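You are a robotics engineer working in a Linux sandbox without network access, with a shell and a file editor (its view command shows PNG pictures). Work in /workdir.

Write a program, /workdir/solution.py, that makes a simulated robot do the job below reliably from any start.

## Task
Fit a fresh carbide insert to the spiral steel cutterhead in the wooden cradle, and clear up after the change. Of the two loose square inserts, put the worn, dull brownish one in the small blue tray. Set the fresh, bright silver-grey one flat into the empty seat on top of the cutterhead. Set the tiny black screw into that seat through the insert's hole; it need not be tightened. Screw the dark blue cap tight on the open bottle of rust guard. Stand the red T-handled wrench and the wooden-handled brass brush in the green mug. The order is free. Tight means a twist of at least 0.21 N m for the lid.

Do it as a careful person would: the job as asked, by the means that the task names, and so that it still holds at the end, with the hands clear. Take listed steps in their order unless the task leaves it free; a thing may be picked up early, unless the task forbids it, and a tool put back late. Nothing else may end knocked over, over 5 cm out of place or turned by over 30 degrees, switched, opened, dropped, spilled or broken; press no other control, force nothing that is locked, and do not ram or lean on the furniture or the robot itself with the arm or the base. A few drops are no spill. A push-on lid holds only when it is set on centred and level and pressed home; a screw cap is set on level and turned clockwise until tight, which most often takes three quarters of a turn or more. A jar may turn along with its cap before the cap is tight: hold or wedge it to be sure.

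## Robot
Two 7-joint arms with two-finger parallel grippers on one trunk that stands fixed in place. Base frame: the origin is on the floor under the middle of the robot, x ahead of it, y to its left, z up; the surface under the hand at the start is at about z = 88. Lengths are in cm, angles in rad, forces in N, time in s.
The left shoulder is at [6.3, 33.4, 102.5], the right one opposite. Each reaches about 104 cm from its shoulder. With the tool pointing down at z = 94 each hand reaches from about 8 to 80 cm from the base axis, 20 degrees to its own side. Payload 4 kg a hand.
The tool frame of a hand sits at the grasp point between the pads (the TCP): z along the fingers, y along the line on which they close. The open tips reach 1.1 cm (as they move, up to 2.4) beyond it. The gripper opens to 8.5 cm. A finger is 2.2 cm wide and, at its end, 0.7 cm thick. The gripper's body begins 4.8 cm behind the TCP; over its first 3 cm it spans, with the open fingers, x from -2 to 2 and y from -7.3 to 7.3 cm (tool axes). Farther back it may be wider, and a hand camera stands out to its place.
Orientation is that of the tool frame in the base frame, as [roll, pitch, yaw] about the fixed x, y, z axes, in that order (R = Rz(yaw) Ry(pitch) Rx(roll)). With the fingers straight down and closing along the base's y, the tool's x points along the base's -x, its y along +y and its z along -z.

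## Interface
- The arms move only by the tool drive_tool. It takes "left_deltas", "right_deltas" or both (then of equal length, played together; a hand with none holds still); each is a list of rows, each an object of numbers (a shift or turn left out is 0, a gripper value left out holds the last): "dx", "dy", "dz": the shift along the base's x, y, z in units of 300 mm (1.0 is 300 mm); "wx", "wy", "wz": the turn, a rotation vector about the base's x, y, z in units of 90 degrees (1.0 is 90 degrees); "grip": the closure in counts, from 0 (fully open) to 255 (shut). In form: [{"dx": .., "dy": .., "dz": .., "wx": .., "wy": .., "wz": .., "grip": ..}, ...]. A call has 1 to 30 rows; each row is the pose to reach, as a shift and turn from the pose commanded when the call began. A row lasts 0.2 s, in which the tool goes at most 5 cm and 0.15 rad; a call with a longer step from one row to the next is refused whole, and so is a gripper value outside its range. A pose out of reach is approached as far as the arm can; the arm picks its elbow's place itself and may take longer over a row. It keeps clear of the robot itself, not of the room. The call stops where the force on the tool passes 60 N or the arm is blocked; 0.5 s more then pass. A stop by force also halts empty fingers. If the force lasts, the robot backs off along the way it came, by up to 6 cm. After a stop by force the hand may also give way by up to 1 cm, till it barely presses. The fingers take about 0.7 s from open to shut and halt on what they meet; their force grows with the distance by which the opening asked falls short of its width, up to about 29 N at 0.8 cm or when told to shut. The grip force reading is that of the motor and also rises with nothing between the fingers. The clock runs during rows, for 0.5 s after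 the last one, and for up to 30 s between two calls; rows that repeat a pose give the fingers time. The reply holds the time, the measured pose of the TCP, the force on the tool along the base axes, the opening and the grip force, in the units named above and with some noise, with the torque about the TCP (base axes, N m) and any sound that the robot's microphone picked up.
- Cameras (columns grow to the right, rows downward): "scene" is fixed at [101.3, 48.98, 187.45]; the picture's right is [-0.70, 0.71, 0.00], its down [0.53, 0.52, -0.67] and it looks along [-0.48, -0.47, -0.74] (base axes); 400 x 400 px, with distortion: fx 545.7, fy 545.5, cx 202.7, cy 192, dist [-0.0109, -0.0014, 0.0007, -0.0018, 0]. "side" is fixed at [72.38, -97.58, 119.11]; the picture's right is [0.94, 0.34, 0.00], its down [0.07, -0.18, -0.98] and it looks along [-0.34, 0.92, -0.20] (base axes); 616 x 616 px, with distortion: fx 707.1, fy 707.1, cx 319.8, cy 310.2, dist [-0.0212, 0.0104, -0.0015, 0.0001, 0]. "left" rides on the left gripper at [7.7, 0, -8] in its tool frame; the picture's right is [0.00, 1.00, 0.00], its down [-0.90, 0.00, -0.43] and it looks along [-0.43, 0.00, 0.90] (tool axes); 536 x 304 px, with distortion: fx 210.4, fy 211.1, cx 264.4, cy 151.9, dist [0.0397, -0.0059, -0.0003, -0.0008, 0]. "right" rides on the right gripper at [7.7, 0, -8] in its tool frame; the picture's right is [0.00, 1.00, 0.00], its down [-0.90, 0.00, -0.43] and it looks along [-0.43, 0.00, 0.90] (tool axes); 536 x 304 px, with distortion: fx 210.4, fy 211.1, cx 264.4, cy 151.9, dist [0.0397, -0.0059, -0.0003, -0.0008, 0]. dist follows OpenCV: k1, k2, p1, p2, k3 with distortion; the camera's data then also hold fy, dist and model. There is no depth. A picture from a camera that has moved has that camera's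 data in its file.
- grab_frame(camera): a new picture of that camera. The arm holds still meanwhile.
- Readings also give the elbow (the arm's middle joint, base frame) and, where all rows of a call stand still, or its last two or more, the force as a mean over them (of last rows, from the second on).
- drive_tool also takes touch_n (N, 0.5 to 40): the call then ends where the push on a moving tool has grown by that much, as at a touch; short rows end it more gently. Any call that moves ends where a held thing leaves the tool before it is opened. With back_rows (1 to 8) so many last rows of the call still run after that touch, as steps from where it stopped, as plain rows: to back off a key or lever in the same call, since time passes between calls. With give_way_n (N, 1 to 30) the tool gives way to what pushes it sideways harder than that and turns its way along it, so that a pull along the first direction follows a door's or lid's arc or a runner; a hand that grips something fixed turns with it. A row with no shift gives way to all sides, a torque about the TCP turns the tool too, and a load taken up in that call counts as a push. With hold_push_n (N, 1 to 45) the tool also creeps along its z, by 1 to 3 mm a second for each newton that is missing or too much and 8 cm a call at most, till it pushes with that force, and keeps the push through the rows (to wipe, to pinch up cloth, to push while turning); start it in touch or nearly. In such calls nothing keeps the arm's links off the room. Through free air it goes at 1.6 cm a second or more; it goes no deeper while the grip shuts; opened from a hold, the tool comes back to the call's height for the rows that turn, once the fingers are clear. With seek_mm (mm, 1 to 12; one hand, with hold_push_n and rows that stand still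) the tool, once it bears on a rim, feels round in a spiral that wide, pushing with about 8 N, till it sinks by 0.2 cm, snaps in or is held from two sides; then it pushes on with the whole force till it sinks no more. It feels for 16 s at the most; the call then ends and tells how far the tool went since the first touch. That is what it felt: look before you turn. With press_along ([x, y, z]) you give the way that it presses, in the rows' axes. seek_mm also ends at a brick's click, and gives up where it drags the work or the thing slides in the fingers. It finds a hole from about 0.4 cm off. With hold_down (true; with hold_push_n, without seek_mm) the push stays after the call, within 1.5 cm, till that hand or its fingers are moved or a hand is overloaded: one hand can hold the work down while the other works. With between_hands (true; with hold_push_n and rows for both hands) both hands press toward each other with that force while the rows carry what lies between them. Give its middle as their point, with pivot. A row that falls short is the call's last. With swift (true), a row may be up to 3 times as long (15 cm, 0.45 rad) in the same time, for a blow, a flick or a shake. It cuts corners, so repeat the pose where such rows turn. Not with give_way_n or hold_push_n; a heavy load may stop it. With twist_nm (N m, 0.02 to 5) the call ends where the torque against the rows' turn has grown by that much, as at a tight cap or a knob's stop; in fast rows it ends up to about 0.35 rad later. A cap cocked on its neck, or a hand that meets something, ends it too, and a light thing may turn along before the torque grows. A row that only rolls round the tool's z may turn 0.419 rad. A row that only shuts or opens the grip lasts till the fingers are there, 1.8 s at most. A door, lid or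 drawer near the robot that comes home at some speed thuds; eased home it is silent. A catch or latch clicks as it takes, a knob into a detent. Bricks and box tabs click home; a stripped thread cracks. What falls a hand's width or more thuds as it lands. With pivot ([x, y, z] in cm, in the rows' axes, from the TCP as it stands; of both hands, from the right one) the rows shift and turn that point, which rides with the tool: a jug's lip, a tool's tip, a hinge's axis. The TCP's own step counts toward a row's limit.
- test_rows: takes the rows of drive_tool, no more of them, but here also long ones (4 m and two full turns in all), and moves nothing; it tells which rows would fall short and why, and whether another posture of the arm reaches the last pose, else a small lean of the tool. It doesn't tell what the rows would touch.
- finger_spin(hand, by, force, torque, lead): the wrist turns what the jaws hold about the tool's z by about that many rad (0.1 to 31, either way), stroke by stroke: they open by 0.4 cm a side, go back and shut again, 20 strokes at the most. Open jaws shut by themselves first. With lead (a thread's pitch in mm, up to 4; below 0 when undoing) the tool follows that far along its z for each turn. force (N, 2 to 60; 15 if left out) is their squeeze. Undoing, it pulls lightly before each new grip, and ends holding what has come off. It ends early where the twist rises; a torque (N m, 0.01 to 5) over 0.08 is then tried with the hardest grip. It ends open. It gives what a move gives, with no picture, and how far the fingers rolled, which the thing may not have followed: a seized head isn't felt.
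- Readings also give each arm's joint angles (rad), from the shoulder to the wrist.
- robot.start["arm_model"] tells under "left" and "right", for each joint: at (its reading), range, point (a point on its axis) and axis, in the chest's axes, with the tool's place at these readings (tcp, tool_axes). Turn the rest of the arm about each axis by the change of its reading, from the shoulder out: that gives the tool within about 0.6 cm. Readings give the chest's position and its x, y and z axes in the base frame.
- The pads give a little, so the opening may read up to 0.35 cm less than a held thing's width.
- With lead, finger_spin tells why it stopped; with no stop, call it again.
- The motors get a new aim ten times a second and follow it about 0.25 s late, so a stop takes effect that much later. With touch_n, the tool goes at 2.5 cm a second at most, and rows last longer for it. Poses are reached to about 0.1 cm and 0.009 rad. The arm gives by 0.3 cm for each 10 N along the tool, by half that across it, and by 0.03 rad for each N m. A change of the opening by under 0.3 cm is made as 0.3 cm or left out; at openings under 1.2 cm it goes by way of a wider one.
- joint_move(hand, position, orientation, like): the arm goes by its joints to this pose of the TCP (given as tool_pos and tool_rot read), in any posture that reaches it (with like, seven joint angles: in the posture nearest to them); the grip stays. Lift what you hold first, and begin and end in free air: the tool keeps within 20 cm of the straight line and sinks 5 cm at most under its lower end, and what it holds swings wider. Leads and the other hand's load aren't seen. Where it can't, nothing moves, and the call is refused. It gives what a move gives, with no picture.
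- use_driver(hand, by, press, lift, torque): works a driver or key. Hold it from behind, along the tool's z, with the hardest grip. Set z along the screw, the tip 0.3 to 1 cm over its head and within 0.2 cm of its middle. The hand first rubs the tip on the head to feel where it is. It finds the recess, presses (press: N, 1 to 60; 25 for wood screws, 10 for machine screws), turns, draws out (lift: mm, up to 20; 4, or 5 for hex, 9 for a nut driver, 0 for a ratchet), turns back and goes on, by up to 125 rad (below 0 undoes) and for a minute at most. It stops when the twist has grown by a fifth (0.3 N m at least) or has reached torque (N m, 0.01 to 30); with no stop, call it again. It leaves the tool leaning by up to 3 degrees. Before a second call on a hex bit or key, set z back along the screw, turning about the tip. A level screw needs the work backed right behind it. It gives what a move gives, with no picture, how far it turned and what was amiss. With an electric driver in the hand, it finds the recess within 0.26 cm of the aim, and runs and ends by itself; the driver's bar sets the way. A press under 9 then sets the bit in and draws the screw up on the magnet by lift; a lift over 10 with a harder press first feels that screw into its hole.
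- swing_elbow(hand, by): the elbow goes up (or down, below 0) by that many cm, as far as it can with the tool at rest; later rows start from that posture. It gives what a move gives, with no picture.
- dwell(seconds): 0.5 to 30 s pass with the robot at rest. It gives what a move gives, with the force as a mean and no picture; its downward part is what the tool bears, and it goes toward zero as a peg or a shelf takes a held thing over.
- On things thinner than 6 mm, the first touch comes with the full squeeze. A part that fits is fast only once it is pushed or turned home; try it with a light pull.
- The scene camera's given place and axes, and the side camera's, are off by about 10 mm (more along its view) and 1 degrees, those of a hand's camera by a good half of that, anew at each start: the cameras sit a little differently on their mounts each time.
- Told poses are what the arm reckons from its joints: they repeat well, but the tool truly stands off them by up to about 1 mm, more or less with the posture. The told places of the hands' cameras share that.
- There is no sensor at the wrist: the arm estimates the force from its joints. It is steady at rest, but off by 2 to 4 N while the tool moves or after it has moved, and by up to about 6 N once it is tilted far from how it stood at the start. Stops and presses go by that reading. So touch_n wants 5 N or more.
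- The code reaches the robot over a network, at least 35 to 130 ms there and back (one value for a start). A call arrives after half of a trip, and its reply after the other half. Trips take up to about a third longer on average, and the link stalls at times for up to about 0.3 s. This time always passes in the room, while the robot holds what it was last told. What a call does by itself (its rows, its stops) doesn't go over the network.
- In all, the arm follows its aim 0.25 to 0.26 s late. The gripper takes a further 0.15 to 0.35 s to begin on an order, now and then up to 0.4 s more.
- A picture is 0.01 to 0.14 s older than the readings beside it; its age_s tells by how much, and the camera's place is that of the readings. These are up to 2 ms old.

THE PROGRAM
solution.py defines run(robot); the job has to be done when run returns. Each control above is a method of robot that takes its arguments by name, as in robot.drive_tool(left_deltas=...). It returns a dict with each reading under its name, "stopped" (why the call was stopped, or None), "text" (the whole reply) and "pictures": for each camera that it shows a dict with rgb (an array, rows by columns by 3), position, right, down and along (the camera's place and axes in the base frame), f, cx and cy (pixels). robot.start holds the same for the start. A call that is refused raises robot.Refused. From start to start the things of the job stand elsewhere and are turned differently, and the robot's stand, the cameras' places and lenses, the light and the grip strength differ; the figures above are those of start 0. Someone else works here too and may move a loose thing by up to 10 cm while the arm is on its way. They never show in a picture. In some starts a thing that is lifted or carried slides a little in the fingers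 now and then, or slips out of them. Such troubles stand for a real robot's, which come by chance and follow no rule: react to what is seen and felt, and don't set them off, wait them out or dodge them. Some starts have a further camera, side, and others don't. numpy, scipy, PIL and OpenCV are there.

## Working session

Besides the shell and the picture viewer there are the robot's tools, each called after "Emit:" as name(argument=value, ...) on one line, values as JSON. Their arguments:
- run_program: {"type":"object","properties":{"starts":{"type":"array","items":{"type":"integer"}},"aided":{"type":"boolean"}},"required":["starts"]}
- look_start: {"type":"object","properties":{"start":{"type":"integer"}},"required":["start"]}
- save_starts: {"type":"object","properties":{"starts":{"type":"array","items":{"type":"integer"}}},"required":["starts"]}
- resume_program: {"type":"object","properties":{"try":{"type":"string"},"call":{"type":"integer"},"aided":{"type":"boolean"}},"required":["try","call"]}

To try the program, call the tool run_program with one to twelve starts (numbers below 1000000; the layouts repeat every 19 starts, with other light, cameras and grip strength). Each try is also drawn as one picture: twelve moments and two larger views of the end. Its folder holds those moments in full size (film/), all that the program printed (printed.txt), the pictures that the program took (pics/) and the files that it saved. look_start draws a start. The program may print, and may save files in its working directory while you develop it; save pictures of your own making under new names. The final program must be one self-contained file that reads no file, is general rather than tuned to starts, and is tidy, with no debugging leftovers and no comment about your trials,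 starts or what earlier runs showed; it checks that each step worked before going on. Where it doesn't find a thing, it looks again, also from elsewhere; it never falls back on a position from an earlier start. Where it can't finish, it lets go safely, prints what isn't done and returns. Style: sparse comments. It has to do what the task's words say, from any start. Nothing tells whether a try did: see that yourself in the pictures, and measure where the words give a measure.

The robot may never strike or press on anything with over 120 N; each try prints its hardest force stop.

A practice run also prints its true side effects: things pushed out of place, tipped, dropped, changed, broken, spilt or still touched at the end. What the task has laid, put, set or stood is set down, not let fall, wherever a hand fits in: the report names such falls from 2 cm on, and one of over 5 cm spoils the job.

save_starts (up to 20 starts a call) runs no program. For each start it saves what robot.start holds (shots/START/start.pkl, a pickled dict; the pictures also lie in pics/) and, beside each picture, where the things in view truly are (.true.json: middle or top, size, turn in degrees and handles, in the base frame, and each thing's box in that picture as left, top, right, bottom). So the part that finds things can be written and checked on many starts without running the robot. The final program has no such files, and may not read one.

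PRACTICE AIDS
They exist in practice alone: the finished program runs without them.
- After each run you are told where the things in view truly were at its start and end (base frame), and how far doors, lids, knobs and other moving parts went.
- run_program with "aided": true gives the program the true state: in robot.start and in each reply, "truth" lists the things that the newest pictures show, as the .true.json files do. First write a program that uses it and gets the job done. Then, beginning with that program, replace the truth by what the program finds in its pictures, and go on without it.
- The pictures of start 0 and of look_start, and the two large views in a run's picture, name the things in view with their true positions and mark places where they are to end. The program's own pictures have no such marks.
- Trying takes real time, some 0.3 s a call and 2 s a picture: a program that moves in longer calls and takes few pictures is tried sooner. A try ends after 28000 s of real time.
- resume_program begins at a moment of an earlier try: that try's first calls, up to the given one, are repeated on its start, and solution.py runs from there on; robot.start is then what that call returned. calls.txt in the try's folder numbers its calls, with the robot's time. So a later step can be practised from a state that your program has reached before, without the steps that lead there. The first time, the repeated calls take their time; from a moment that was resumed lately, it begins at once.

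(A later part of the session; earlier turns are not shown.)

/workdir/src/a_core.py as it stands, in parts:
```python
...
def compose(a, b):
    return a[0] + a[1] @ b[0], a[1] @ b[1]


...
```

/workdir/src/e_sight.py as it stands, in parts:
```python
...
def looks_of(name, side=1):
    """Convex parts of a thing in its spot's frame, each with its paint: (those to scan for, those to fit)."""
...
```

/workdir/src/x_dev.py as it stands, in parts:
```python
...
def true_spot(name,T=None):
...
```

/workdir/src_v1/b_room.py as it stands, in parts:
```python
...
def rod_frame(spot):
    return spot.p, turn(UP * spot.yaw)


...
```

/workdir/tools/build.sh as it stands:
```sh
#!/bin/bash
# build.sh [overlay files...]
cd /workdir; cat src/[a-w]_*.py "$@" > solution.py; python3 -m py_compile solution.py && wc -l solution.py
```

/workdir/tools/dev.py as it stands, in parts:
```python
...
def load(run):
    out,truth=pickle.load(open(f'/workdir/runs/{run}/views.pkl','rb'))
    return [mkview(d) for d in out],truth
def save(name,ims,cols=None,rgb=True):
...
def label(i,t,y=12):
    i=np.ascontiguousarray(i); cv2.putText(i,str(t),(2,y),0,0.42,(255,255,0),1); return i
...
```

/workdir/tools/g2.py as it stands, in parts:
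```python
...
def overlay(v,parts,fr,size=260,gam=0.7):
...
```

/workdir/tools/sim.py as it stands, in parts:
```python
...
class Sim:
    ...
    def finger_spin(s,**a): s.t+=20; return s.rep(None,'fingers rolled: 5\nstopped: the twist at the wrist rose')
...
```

```bash
cd /workdir; for s in 1 4; do sed -n '/== step brush/,$p' runs/027_start$s/log.txt | grep -v "locate\|reset" | cut -c1-200 | head -24; done; sed -n '/== step cap/,/== step worn/p' runs/027_start5/log.txt | cut -c1-200
```

```text
== step brush #258 t 520.3
  sight brush v83 score 0.81 at [61.   1.9] yaw 93 err [0.11 0.04] 0
  sight brush v84 score 0.82 at [61.   1.9] yaw 93 err [0.13 0.01] 0
  plan brush left 0.69 True [60.6 16.9 91. ] yaw 96 lean 29 cpu 0.43
  took left #267 t 538.3 [60.64 16.99 94.08] F [ 1.1 -0.9 -2.1] open 1.2 37.6
   # 268 drive_tool 540.6 ['stopped in row 8 (left hand): the held thing left the tool; the commanded pose is now the measured one']
== step brush #270 t 543.5
  sight brush v87 score 0.77 at [60.8 14. ] yaw 99 err [-0.11 -0.12] -1
  sight brush v88 score 0.71 at [60.7 14. ] yaw 99 err [-0.2  -0.12] -1
  plan brush left -1.83 False [57.8 29.3 91. ] yaw 95 lean 39 cpu 1.36
  took left #286 t 567.6 [58.38 29.54 91.45] F [-0.5 -4.2  0. ] open 1.2 37.9
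  relay [42.  18.  88.9] 225.0 cpu 1.45
  route merit left -1.62 [58.4 29.5 91.4] yaw 94 lean 40 -> [31.3  6.6 93.5] yaw -139 lean 39
   REFUSED joint_move it found no way there; nothing moved
   # 292 drive_tool 586.3 ['stopped in row 9 (left hand): touch']
  feel True left #292 t 586.3 [31.32  6.64 91.49] F [0.1 0.2 2.5] open 1.2 37.2
  sight brush v89 score 1.00 at [42.  18.2] yaw -134 err [0.21 0.05] -0
  sight brush v90 NONE true [43.18608855 24.87240423 88.9       ]
  sight brush v93 score 0.73 at [43.4 25. ] yaw -134 err [0.16 0.12] 0
  sight brush v94 score 0.75 at [43.4 25. ] yaw -134 err [0.19 0.08] -0
  plan brush right 0.92 True [32.9 14.8 91.1] yaw 48 lean 19 cpu 2.61
  took right #313 t 620.5 [32.9  14.82 94.01] F [-0.5 -0.6  0.1] open 1.2 38.1
   # 314 drive_tool 622.9 ['heard: thud', 'stopped in row 8 (right hand): the held thing left the tool; the commanded pose is now the measured one']
== step brush #314 t 622.9
== step brush #254 t 500.9
  sight brush v78 score 0.84 at [56.   6.8] yaw 93 err [ 0.09 -0.04] -0
  sight brush v79 score 0.85 at [56.   6.8] yaw 93 err [ 0.16 -0.08] 0
  plan brush left 0.35 True [55.7 21.9 91. ] yaw 96 lean 29 cpu 0.71
  took left #265 t 526.2 [55.65 21.89 94.03] F [-0.4  1.2 -1.4] open 1.22 35.0
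   # 266 drive_tool 527.6 ['stopped in row 4 (left hand): the held thing left the tool; the commanded pose is now the measured one']
== step brush #268 t 530.1
  TROUBLE in approach no way to get at the brush
  TROUBLE in take no way to get at the brush
== step brush #274 t 537.7
  TROUBLE in approach no way to get at the brush
  TROUBLE in take no way to get at the brush
end # 277 t 543.7 cpu 37.34 views 82
== step cap #34 t 62.0
  sight cap v12 score 1.00 at [ 30.1 -30.1] yaw 0 err [ 0.14 -0.08] 0
  sight cap v13 score 1.00 at [ 30.1 -30.1] yaw 0 err [ 0.11 -0.06] 0
  plan cap right 0.92 True [ 30.1 -30.1  90.4] yaw 0 lean 0 cpu 0.31
  load cap v14 share 0.97 [-0.01  0.    1.04] pitch 0.0 err [ 0.07  0.02 -0.02] tilt 0 open 2.97 40.2
  took right #43 t 95.8 [ 30.17 -30.02  93.36] F [-0.1  0.  -0.9] open 2.97 40.2
  sight bottle v15 score 0.87 at [ 33.7 -40.2] yaw 0 err [-0.03 -0.08] -0
  sight bottle v16 score 0.87 at [ 33.6 -40.1] yaw 0 err [-0.05 -0.05] -0
  hold [ 33.6 -40.1  95. ] yaw -105 lean 66
  holding left #52 t 114.2 [ 33.64 -40.15  95.02] F [ 1.1  4.5 -1.9] open 5.64 39.5
  sight bottle v17 score 0.80 at [ 33.6 -40.1] yaw 0 err [-0.    0.02] -0
   # 55 drive_tool 118.1 ['stopped in row 7 (right hand): touch']
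  feel True right #55 t 118.1 [ 33.62 -40.1  106.94] F [-0.1  1.7  3.2] open 2.97 40.1
   # 56 finger_spin 139.3 ['fingers rolled: 2.094', 'strokes: 2', 'stopped: the grip shut on nothing']
   # 57 finger_spin 153.5 ['fingers rolled: 0.017', 'strokes: 1', 'stopped: the grip shut on nothing']
   # 58 finger_spin 155.5 ['fingers rolled: 0.0', 'strokes: 0', 'stopped: the jaws are shut, and hold nothing']
   !! moved rust guard bottle [33.6, -40.0, 96.2] -> [33.6, -40.3, 96.2] yaw 57.0 57.0 tilt 0
  confirm cap v18 share 0.8 off [-0.03 -0.39]
   result cap {'centre': [33.6, -40.3, 104.1], 'yaw': 116.0, 'tilt': 0, 'foot_top_z': [103.3, 104.9]}
== step worn #63 t 162.6
```

```bash
cd /workdir/tools; python3 - <<'E'
from dev import *
ims=[]
for r,idx in (('027_start1',(83,84,85,86,87,88)),('027_start4',(78,79,80)),('027_start5',(14,17,18))):
    V,T=load(r)
    for i in idx: v=V[i]; ims.append(label(cv2.resize(v.rgb,None,fx=0.66,fy=0.66,interpolation=cv2.INTER_AREA),f'{r} {i} {v.side} {v.tag}'))
save('a',ims,3)
E
```

```text
(no output)
```

View /workdir/view/a.png

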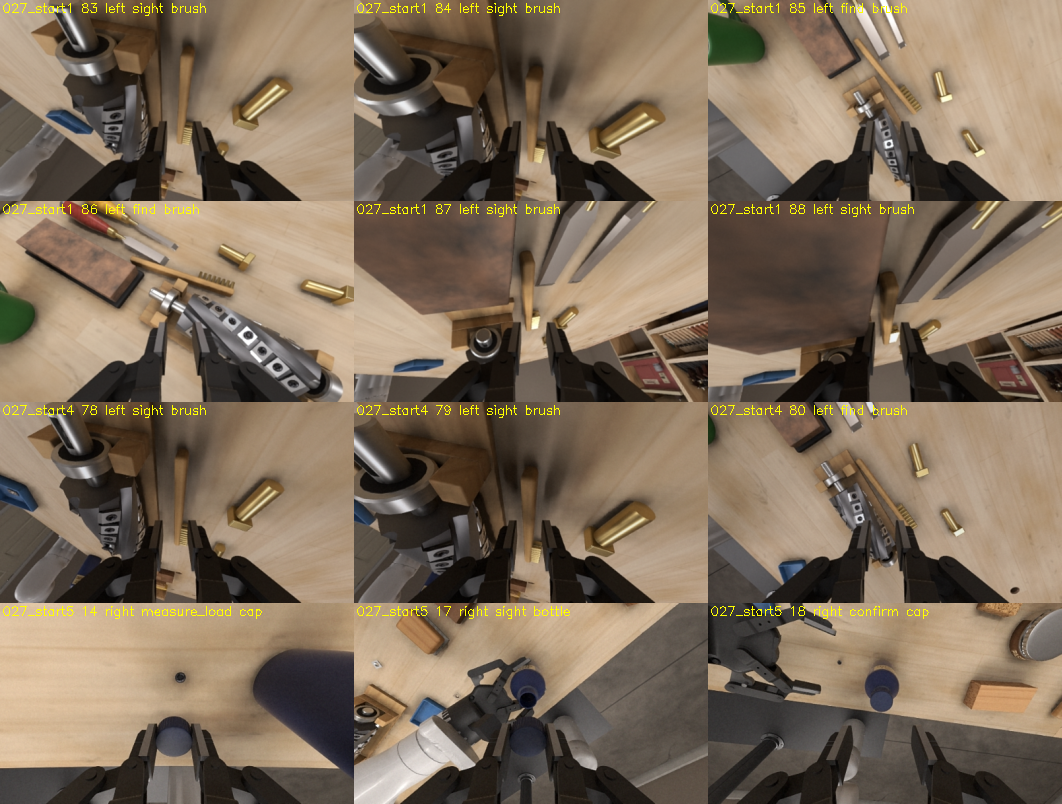

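```bash
cd /workdir; sed -n '50,60p' runs/027_start5/calls.txt | cut -c1-220; ls runs/027_start5 runs/027_start5/film; cat > src/z_exp.py <<'E'
def _run(robot):
    s=robot.start
    print({k:s[k] for k in s if k.endswith(('pos','rot','opening','force','torque'))}); print(s['text'][-200:])
    r=robot.finger_spin(hand='right', by=8.0, force=25, torque=0.35, lead=3.0)
    print({k:r[k] for k in s if k.endswith(('pos','rot','opening','force','torque'))}); print([l for l in r['text'].split('\n') if not l.startswith(('left','right','chest'))])
    for c in ('right','left','scene'):
        r=robot.grab_frame(camera=c); print([(t['name'],t['centre'],t['tilt'],t['yaw']) for t in r['truth'] if t['name'] in('lid','rust guard bottle')])
def run(robot): _run(robot)
E
tools/build.sh src/z_exp.py
```

```text
50 111.4 s drive_tool
51 112.5 s drive_tool
52 114.2 s drive_tool
53 114.2 s grab_frame
54 116.2 s drive_tool
55 118.1 s drive_tool
56 139.3 s finger_spin
57 153.5 s finger_spin
58 155.5 s finger_spin
59 157.3 s drive_tool
60 158.8 s drive_tool
runs/027_start5:
calls.txt
film
film.png
log.txt
pics
printed.txt
solution.py
views.pkl

runs/027_start5/film:
00_0s.png
01_25s.png
02_51s.png
03_91s.png
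04_114s.png
05_172s.png
06_209s.png
07_259s.png
08_308s.png
09_366s.png
10_462s.png
11_536s.png
1471 solution.py
```

Emit:
resume_program(try="027_start5", call=55, aided=true)

```text
start 5: the program ran to its end; ended at 160 s after 4 calls; force stops 0; side effects: rust spray is still touched; picture: runs/028_start5/film.png
truly, at the start (base frame, cm): worn carbide insert middle [41.7, -23.2, 88.1], turned 82.0 degrees; insert tray middle [43.5, -13.9, 88.8], turned -86.0 degrees; carbide insert middle [58.0, -17.4, 88.1], turned 152.0 degrees; top insert seat top [52.9, 2.0, 95.2], turned -108.0 degrees; insert screw middle [34.3, -30.5, 88.4], turned 27.0 degrees; rust guard bottle middle [33.7, -40.1, 96.1], turned 55.0 degrees; star wrench middle [72.7, -23.3, 88.9], turned 159.0 degrees; mug top [28.2, 32.4, 88.7], turned -11.0 degrees; brass brush middle [61.1, 1.9, 88.9], turned -87.0 degrees; helical cutterhead middle [52.9, 3.0, 92.3], turned -90.0 degrees; lid middle [30.0, -30.0, 88.8], turned -90.0 degrees; cutterhead cradle middle [52.9, 2.0, 90.3], turned -90.0 degrees; polishing block middle [53.4, -31.0, 89.6], turned -5.0 degrees; walnut panel middle [55.9, -44.0, 88.9], turned -90.0 degrees; mug middle [30.0, 32.1, 92.7], turned -11.0 degrees
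truly, at the end (base frame, cm): worn carbide insert middle [41.7, -23.2, 88.1], turned 82.0 degrees; insert tray middle [43.5, -13.9, 88.8], turned -86.0 degrees; carbide insert middle [58.0, -17.4, 88.1], turned 152.0 degrees; top insert seat top [52.9, 2.0, 95.2], turned -108.0 degrees; insert screw middle [34.3, -30.5, 88.4], turned 27.0 degrees; rust guard bottle middle [33.6, -40.1, 96.2], turned 56.0 degrees; star wrench middle [72.7, -23.3, 88.9], turned 159.0 degrees; mug top [28.2, 32.4, 88.7], turned -11.0 degrees; brass brush middle [61.1, 1.9, 88.9], turned -87.0 degrees; lid middle [33.6, -40.1, 103.9], turned -164.0 degrees; polishing block middle [53.4, -31.0, 89.6], turned -5.0 degrees; walnut panel middle [55.9, -44.0, 88.9], turned -90.0 degrees; beech blank middle [32.4, -68.0, 90.0], turned -85.0 degrees; sanding block middle [53.4, -60.0, 89.5], turned -5.0 degrees; wax tin lid middle [45.4, -70.0, 91.6], turned -90.0 degrees; wax tin middle [45.4, -70.0, 89.9], turned -90.0 degrees
truly, parts that move: walnut peg slides from 0 (shut) to 20 (open) mm: 0 at the start, 0 to 0 on the way, 0 at the end
{'left_tool_pos': [33.61, -40.17, 95.04], 'left_tool_rot': [3.138, -1.147, -1.827], 'left_ft_force': [1.4, 3.0, -0.6], 'left_ft_torque': [-0.37, 0.08, -0.15], 'left_opening': 5.64, 'left_finger_force': 39.1, 'right_tool_pos': [33.63, -40.12, 106.94], 'right_tool_rot': [-3.136, 0.004, -0.791], 'right_ft_force': [-0.1, 1.7, 3.2], 'right_ft_torque': [-0.15, -0.04, 0.07], 'right_opening': 2.97, 'right_finger_force': 40.0}
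.0], [0.0, 1.0, 0.0], [0.0, 0.0, 1.0]]
stopped in row 7 (right hand): the force on the tool changed by as much as was asked; the commanded pose now lies on the row's line, as far along as the tool got
{'left_tool_pos': [33.64, -40.16, 95.05], 'left_tool_rot': [3.138, -1.147, -1.827], 'left_ft_force': [0.0, 4.1, 0.3], 'left_ft_torque': [-0.51, -0.11, -0.04], 'left_opening': 5.64, 'left_finger_force': 39.1, 'right_tool_pos': [33.61, -40.15, 106.62], 'right_tool_rot': [-3.124, 0.0, -0.274], 'right_ft_force': [-0.6, 1.0, -0.2], 'right_ft_torque': [-0.17, 0.0, -0.12], 'right_opening': 4.39, 'right_finger_force': 0.1}
['time_s: 159.7', 'fingers rolled: 6.597', 'strokes: 5', 'stopped: the twist at the wrist rose to the torque asked for']
[('rust guard bottle', [33.6, -40.1, 96.2], 0, 56.0), ('lid', [33.6, -40.1, 103.9], 0, -164.0)]
[('rust guard bottle', [33.6, -40.1, 96.2], 0, 56.0), ('lid', [33.6, -40.1, 103.9], 0, -164.0)]
[('rust guard bottle', [33.6, -40.1, 96.2], 0, 56.0), ('lid', [33.6, -40.1, 103.9], 0, -164.0)]
```

```bash
cd /workdir/tools; python3 - <<'E'
from dev import *
for r in ('027_start5','027_start6','027_start1'):
    V,T=load(r)
    for v in V:
        if v.tag=='confirm cap': print(r,v.tool[0],v.opening,Rotation.from_matrix(v.tool[1]).as_euler('xyz'))
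from g2 import overlay
ims=[]
for s in range(1,7):
    V,T=load(f'027_start{s}')
    v=[v for v in V if v.tag=='confirm screw'][0]; ims.append(label(overlay(v,looks_of('screw')[1],rod_frame(true_spot('screw',v.truth)),200),s))
for s in range(1,7):
    V,T=load(f'027_start{s}')
    v=[v for v in V if v.tag=='confirm fresh'][0]; ims.append(label(overlay(v,looks_of('fresh')[1],rod_frame(true_spot('fresh',v.truth)),200),s))
for s in range(1,7):
    V,T=load(f'027_start{s}')
    k=[v.index for v in V if v.tag=='measure_load wrench'][0]; w=V[k]
    ims.append(label(overlay(V[k-1],looks_of('wrench')[1],compose(w.tool,w.grasp),200),s))
for s in range(1,7):
    V,T=load(f'027_start{s}')
    k=[v.index for v in V if v.tag=='measure_load wrench'][0]; w=V[k]
    ims.append(label(overlay(w,looks_of('wrench')[1],compose(w.tool,w.grasp),200),s))
save('a',ims,6)
E
```

```text
027_start5 [ 33.76 -40.52 113.67] 5.02 [-3.141  0.003  0.154]
027_start6 [ 43.11 -18.6  111.77] 4.95 [3.138 0.012 0.273]
027_start1 [ 44.49 -24.83 112.59] 5.0 [-3.137 -0.005 -0.089]
```

View /workdir/view/a.png

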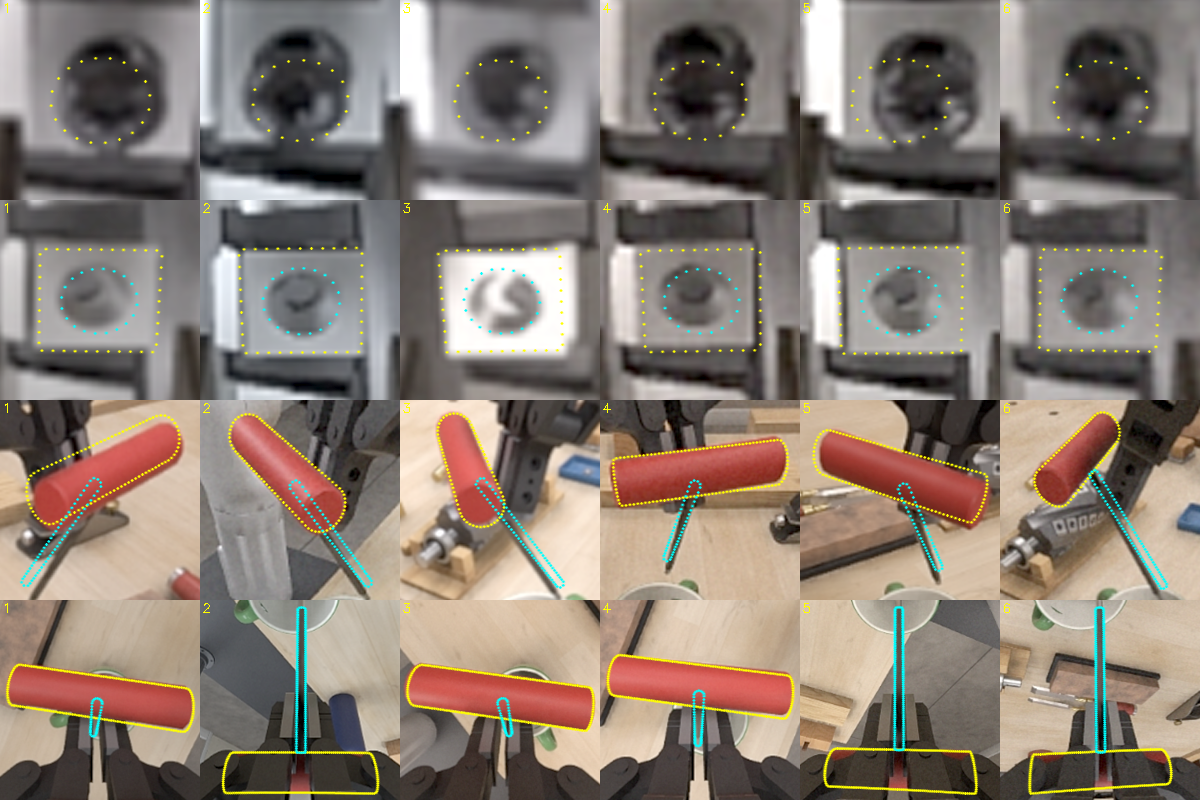

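```bash
cd /workdir; wc -l src/*; cat src/a_core.py src/b_room.py
```

```text
  196 src/a_core.py
  106 src/b_room.py
  243 src/c_arm.py
  187 src/d_view.py
  203 src/e_sight.py
  156 src/f_cell.py
  372 src/g_job.py
  146 src/x_dev.py
   73 src/y_truth.py
    8 src/z_exp.py
 1690 total
"""Fit the insert and its screw, cap the bottle and put the tools away. Lengths in cm, angles in rad."""
import math
from collections import namedtuple
from contextlib import suppress
from copy import copy
from functools import cached_property
from itertools import product

import cv2
import numpy as np
from scipy.ndimage import distance_transform_edt, gaussian_filter1d, map_coordinates
from scipy.spatial.transform import Rotation

PI = math.pi
UP = np.array([0.0, 0.0, 1.0])
DOWN = np.diag([1.0, -1.0, -1.0])
WIDE = 8.53
BENCH = 88.0
CLUTTER = BENCH + 4.2

INSERT_SIDE, INSERT_THICK = 1.5, 0.25
SCREW_WIDE, SCREW_TALL = 1.0, 0.77
SEAT_HIGH = 7.23
CAP_WIDE, CAP_TALL = 3.0, 1.6
BOTTLE_WIDE, BOTTLE_TALL = 5.8, 16.3
MUG_WIDE, MUG_TALL, MUG_FLOOR = 7.8, 9.5, 0.7
TRAY_HALF, TRAY_TALL = (4.25, 3.0), 1.6

Spot = namedtuple("Spot", "p yaw score side", defaults=(0.0, 0.0, 1))


class Trouble(Exception):
    """A step did not work out."""


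def best(options):
    return max(options, key=lambda option: option[0])


def ranked(options):
    return sorted(options, key=lambda option: -option[0])


def norm(v):
    return float(np.linalg.norm(v))


def unit(v):
    return np.asarray(v, float) / max(norm(v), 1e-9)


def apart(a, b):
    return math.hypot(a[0] - b[0], a[1] - b[1])


def turn(vector):
    return cv2.Rodrigues(np.asarray(vector, float))[0]


def turn_vector(matrix):
    return Rotation.from_matrix(matrix).as_rotvec()


def heading(angle):
    return np.stack([np.cos(angle), np.sin(angle), np.zeros_like(angle)], -1)


def bearing(v):
    return math.atan2(v[1], v[0])


def wrap(angle, period=2 * PI):
    return (angle + period / 2) % period - period / 2


def around(count):
    return np.arange(count) * 2 * PI / count


def at_height(p, z):
    return np.array([p[0], p[1], z], float)


def attitude(yaw, lean=0.0):
    """Tool pointing down with its camera toward yaw, its fingers swung that way by lean."""
    return turn(UP * yaw) @ turn([0, -lean, 0]) @ DOWN


def raised(pose, by):
    return pose[0] + UP * by, pose[1]


def backed(pose, by):
    return pose[0] - pose[1][:, 2] * by, pose[1]


def compose(a, b):
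    return a[0] + a[1] @ b[0], a[1] @ b[1]


def invert(pose):
    return -pose[1].T @ pose[0], pose[1].T


def sweep(a, b, pace=4.0):
    """Poses on the straight way from a to b."""
    swing = turn_vector(b[1] @ a[1].T)
    count = max(1, math.ceil(max(norm(b[0] - a[0]) / pace, norm(swing) / 0.13)))
    return [(a[0] + (b[0] - a[0]) * f, turn(swing * f) @ a[1]) for f in np.arange(1, count + 1) / count]


class Chain:
    """Kinematics of one arm."""

    def __init__(self, start, side):
        model = start["arm_model"][side]
        axes, origin = np.array(start["chest axes"], float).T, np.array(start["chest position"], float)
        self.zero = np.array(model["at"], float)
        self.low, self.high = np.array(model["range"], float).T
        self.points = np.array(model["point"]) @ axes.T + origin
        self.axes = np.array([unit(a) for a in np.array(model["axis"]) @ axes.T])
        self.tcp = axes @ model["tcp"] + origin
        self.tool = Rotation.from_matrix(axes @ np.array(model["tool_axes"]).T).as_matrix()
        tip, self.upright, points, upright_axes = self.forward(np.zeros(7))
        self.shoulder = np.array([*points[0, :2], points[1, 2]])
        self.upper, self.fore = points[3, 2] - points[1, 2], points[5, 2] - points[3, 2]
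        self.hand = tip[2] - points[5, 2]
        self.signs = np.sign(upright_axes[:, 1] + upright_axes[:, 2])

    def forward(self, q):
        R, t = np.eye(3), np.zeros(3)
        points, axes = np.empty((7, 3)), np.empty((7, 3))
        for i in range(7):
            points[i], axes[i] = R @ self.points[i] + t, R @ self.axes[i]
            R = R @ turn(self.axes[i] * (q[i] - self.zero[i]))
            t = points[i] - R @ self.points[i]
        return R @ self.tcp + t, R @ self.tool, points, axes

    def slack(self, q):
        return float(min(np.minimum(q - self.low, self.high - q).min(), q[3] - 0.2))

    def wrist(self, pose):
        return pose[0] - self.hand * pose[1][:, 2]

    def posture(self, pose):
        """Joint angles with the elbow up and the elbow's place, or None out of reach."""
        reach = self.wrist(pose) - self.shoulder
        bend = (reach @ reach - self.upper ** 2 - self.fore ** 2) / (2 * self.upper * self.fore)
        if abs(bend) >= 1:
            return None
        elbow, swing = math.acos(bend), bearing(reach)
        lift = math.atan2(norm(reach[:2]), reach[2]) - math.atan2(
            self.fore * math.sin(elbow), self.upper + self.fore * bend)
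        W = (turn(UP * swing) @ turn([0, lift + elbow, 0])).T @ pose[1] @ self.upright.T
        roll, pitch, spin = math.atan2(W[1, 2], W[0, 2]), math.acos(np.clip(W[2, 2], -1, 1)), math.atan2(W[2, 1], -W[2, 0])
        if abs(roll) > 0.6 * PI:
            roll, pitch, spin = wrap(roll + PI), -pitch, wrap(spin + PI)
        place = self.shoulder + self.upper * (heading(swing) * math.sin(lift) + UP * math.cos(lift))
        return np.array([swing, lift, 0, elbow, roll, pitch, spin]) * self.signs, place

    def comfort(self, pose):
        found = self.posture(pose)
        return -1.0 if found is None else self.slack(found[0])

    def follow(self, q, poses):
        """Joint angles at the end of a path, the least slack on the way and the elbow's places."""
        least, elbows = PI, []
        for p, R in poses:
            for _ in range(6):
                tip, tool, points, axes = self.forward(q)
                miss = np.r_[(p - tip) / 30, cv2.Rodrigues(R @ tool.T)[0].ravel()]
                if norm(miss) < 0.004:
                    break
                J = np.vstack([np.cross(axes, tip - points).T / 30, axes.T])
                q = q + J.T @ np.linalg.solve(J @ J.T + 1e-3 * np.eye(6), miss)
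            least = min(least, self.slack(q), 0.5 - 40 * norm(miss))
            elbows.append(points[3])
            if least < -0.15:
                break
        return q, least, elbows

    def glide(self, a, b, pace):
        """Poses from a to b with all joints turning evenly, or None out of reach."""
        ends = self.posture(a), self.posture(b)
        if ends[0] is None or ends[1] is None:
            return None
        (q0, _), (q1, _) = ends
        drift = a[0] - self.forward(q0)[0], b[0] - self.forward(q1)[0]
        count = max(1, math.ceil(max(norm(b[0] - a[0]) / pace, np.abs(q1 - q0).max() / 0.13)))
        while True:
            poses = [(p + drift[0] * (1 - f) + drift[1] * f, R)
                     for f in np.arange(1, count + 1) / count for p, R, *_ in [self.forward(q0 + (q1 - q0) * f)]]
            excess = max(max(norm(p - p0) / (1.15 * pace), norm(R - R0) / 0.2) for (p0, R0), (p, R) in zip([a] + poses, poses))
            if excess <= 1:
                return poses
            count = math.ceil(count * min(excess, 2.0))


def fingertip(width):
    """How far the tips reach beyond the TCP at this opening."""
    return math.sqrt(5.75 ** 2 - (width / 2 - 0.57) ** 2) - 3.36


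def hand_balls(width):
    """The gripper as balls (x, y, z, radius) in the tool frame; the first FINGER_BALLS are its fingers."""
    h, tip = width / 2, fingertip(width)
    knuckle, joint = np.array([h + 2.55, tip - 5.1]), np.array([5.55 + 0.16 * h, -6.4 - 0.55 * h])
    finger = [(0.6, h + 0.35, tip - 0.5, 0.5), (0.6, h + 0.4, tip - 1.3, 0.5), (0.5, h + 0.6, tip - 2.2, 0.65),
              (0.55, h + 0.75, tip - 3.2, 0.8), (0.55, h + 1.3, tip - 4.2, 0.85), (1.3, h + 0.7, tip - 4.6, 0.7)]
    finger += [(0.55, *(knuckle + (joint - knuckle) * f), 0.75) for f in (0, 0.33, 0.67, 1)]
    finger += [(1.2, h / 2 + 1, -5.5, 0.85)]
    balls = [(x * sx, y * sy, z, r) for x, y, z, r in finger for sx in (1, -1) for sy in (1, -1)]
    balls += [(0, 2.2, -7.3, 2.6), (0, -2.2, -7.3, 2.6), (0, 0, -10.5, 4.0), (7.7, 0, -10.2, 2.3), (5, 0, -11.5, 1.6),
              (-4.3, 1, -9.3, 1.8), (-4.3, -1, -9.3, 1.8), (-4.3, 0, -11, 2.2), (6.8, 2.6, -15.3, 2.5),
              (6.8, -2.6, -15.3, 2.5)] + [(0, 0, -z, 4.8) for z in (15, 19, 23, 27, 31)]
    return np.array(balls)


FINGER_BALLS = 44
NOTHING = np.zeros((0, 4))


def placed(balls, pose):
    return np.c_[balls[:, :3] @ pose[1].T + pose[0], balls[:, 3]]


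def block(centre, yaw, half, top, corner=0.0, wall=None):
    """Distance to an upright prism with round corners, hollow if it has a wall."""
    axes = turn(UP * yaw)[:, :2]

    def distance(points):
        d = np.abs((points - centre) @ axes) - half + corner
        side = np.linalg.norm(np.maximum(d, 0), axis=-1) + np.minimum(d.max(-1), 0) - corner
        if wall:
            side = np.abs(side + wall / 2) - wall / 2
        over = points[..., 2] - top
        return np.hypot(np.maximum(side, 0), np.maximum(over, 0)) + np.minimum(np.maximum(side, over), 0)
    return distance


def post(centre, radius, top, wall=None):
    return block(centre, 0.0, (radius, radius), top, radius, wall)


def bar(a, b, radius):
    def distance(points):
        f = np.clip((points - a) @ (b - a) / ((b - a) @ (b - a)), 0, 1)
        return np.linalg.norm(points - a - f[..., None] * (b - a), axis=-1) - radius
    return distance


def shapes_of(name, spot):
    p, along = spot.p, heading(spot.yaw)
    if name == "bottle":
        return [post(p, BOTTLE_WIDE / 2, BENCH + 12.5), post(p, 2.2, BENCH + 14), post(p, CAP_WIDE / 2, p[2] + 0.5)]
    if name == "mug":
        return [post(p, MUG_WIDE / 2, p[2], 0.45), block(p + along * 5.8, spot.yaw, (1.9, 0.7), p[2] - 0.8)]
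    if name == "tray":
        return [block(p, spot.yaw, TRAY_HALF, p[2], 0.3, 0.4)]
    if name == "cap":
        return [post(p, CAP_WIDE / 2, p[2])]
    if name in ("worn", "fresh"):
        return [block(p, spot.yaw, (INSERT_SIDE / 2,) * 2, p[2] + 0.4)]
    if name == "screw":
        return [post(p, SCREW_WIDE / 2, p[2])]
    if name in RODS:
        return [cloud(placed(rod_balls(name, spot), rod_frame(spot)))]
    if name == "seat":
        yaw = spot.yaw + HELIX + PI / 2
        core, axis = p - UP * 2.95, heading(yaw)
        ends = [core + axis * s * 10.3 for s in (1, -1)]
        return [bar(core - axis * 7.3, core + axis * 7.3, 3.3), bar(*ends, 2.0), bar(core - axis * 13, core + axis * 13, 0.9),
                block(p, yaw, (14, 4.2), BENCH + 1.2), *(block(end, yaw, (1.0, 4.2), BENCH + 4.6) for end in ends)]
    return []


HELIX = math.radians(18)
SYMMETRY = {"worn": PI / 2, "fresh": PI / 2, "screw": 1e-6, "cap": 1e-6, "bottle": 1e-6, "tray": PI,
            "seat": 2 * PI, "mug": 2 * PI, "wrench": 2 * PI, "brush": 2 * PI}

# A long tool's frame sits at the end that goes into the mug: x along it, z up as it lies on the bench.
Rod = namedtuple("Rod", "high balls")
RODS = {
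    "wrench": Rod(0.97, np.array([(x, 0, 0, 0.3) for x in np.arange(0.3, 10, 0.8)]
                                 + [(11, y, 0, 1.0) for y in np.arange(-3.2, 3.3, 0.8)])),
    "brush": Rod(0.9, np.array([(x, 0, z, 0.55) for x in np.arange(0.5, 19.6, 1.0) for z in (-0.35, 0.35)]
                               + [(x, 1.5, z, 0.55) for x in np.arange(0.6, 7, 1.0) for z in (-0.3, 0.3)])),
}


def rod_balls(name, spot):
    return RODS[name].balls * [1, spot.side, 1, 1]


def rod_frame(spot):
    return spot.p, turn(UP * spot.yaw)


def cloud(balls):
    def distance(points):
        return (np.linalg.norm(points[..., None, :] - balls[:, :3], axis=-1) - balls[:, 3]).min(-1)
    return distance
```

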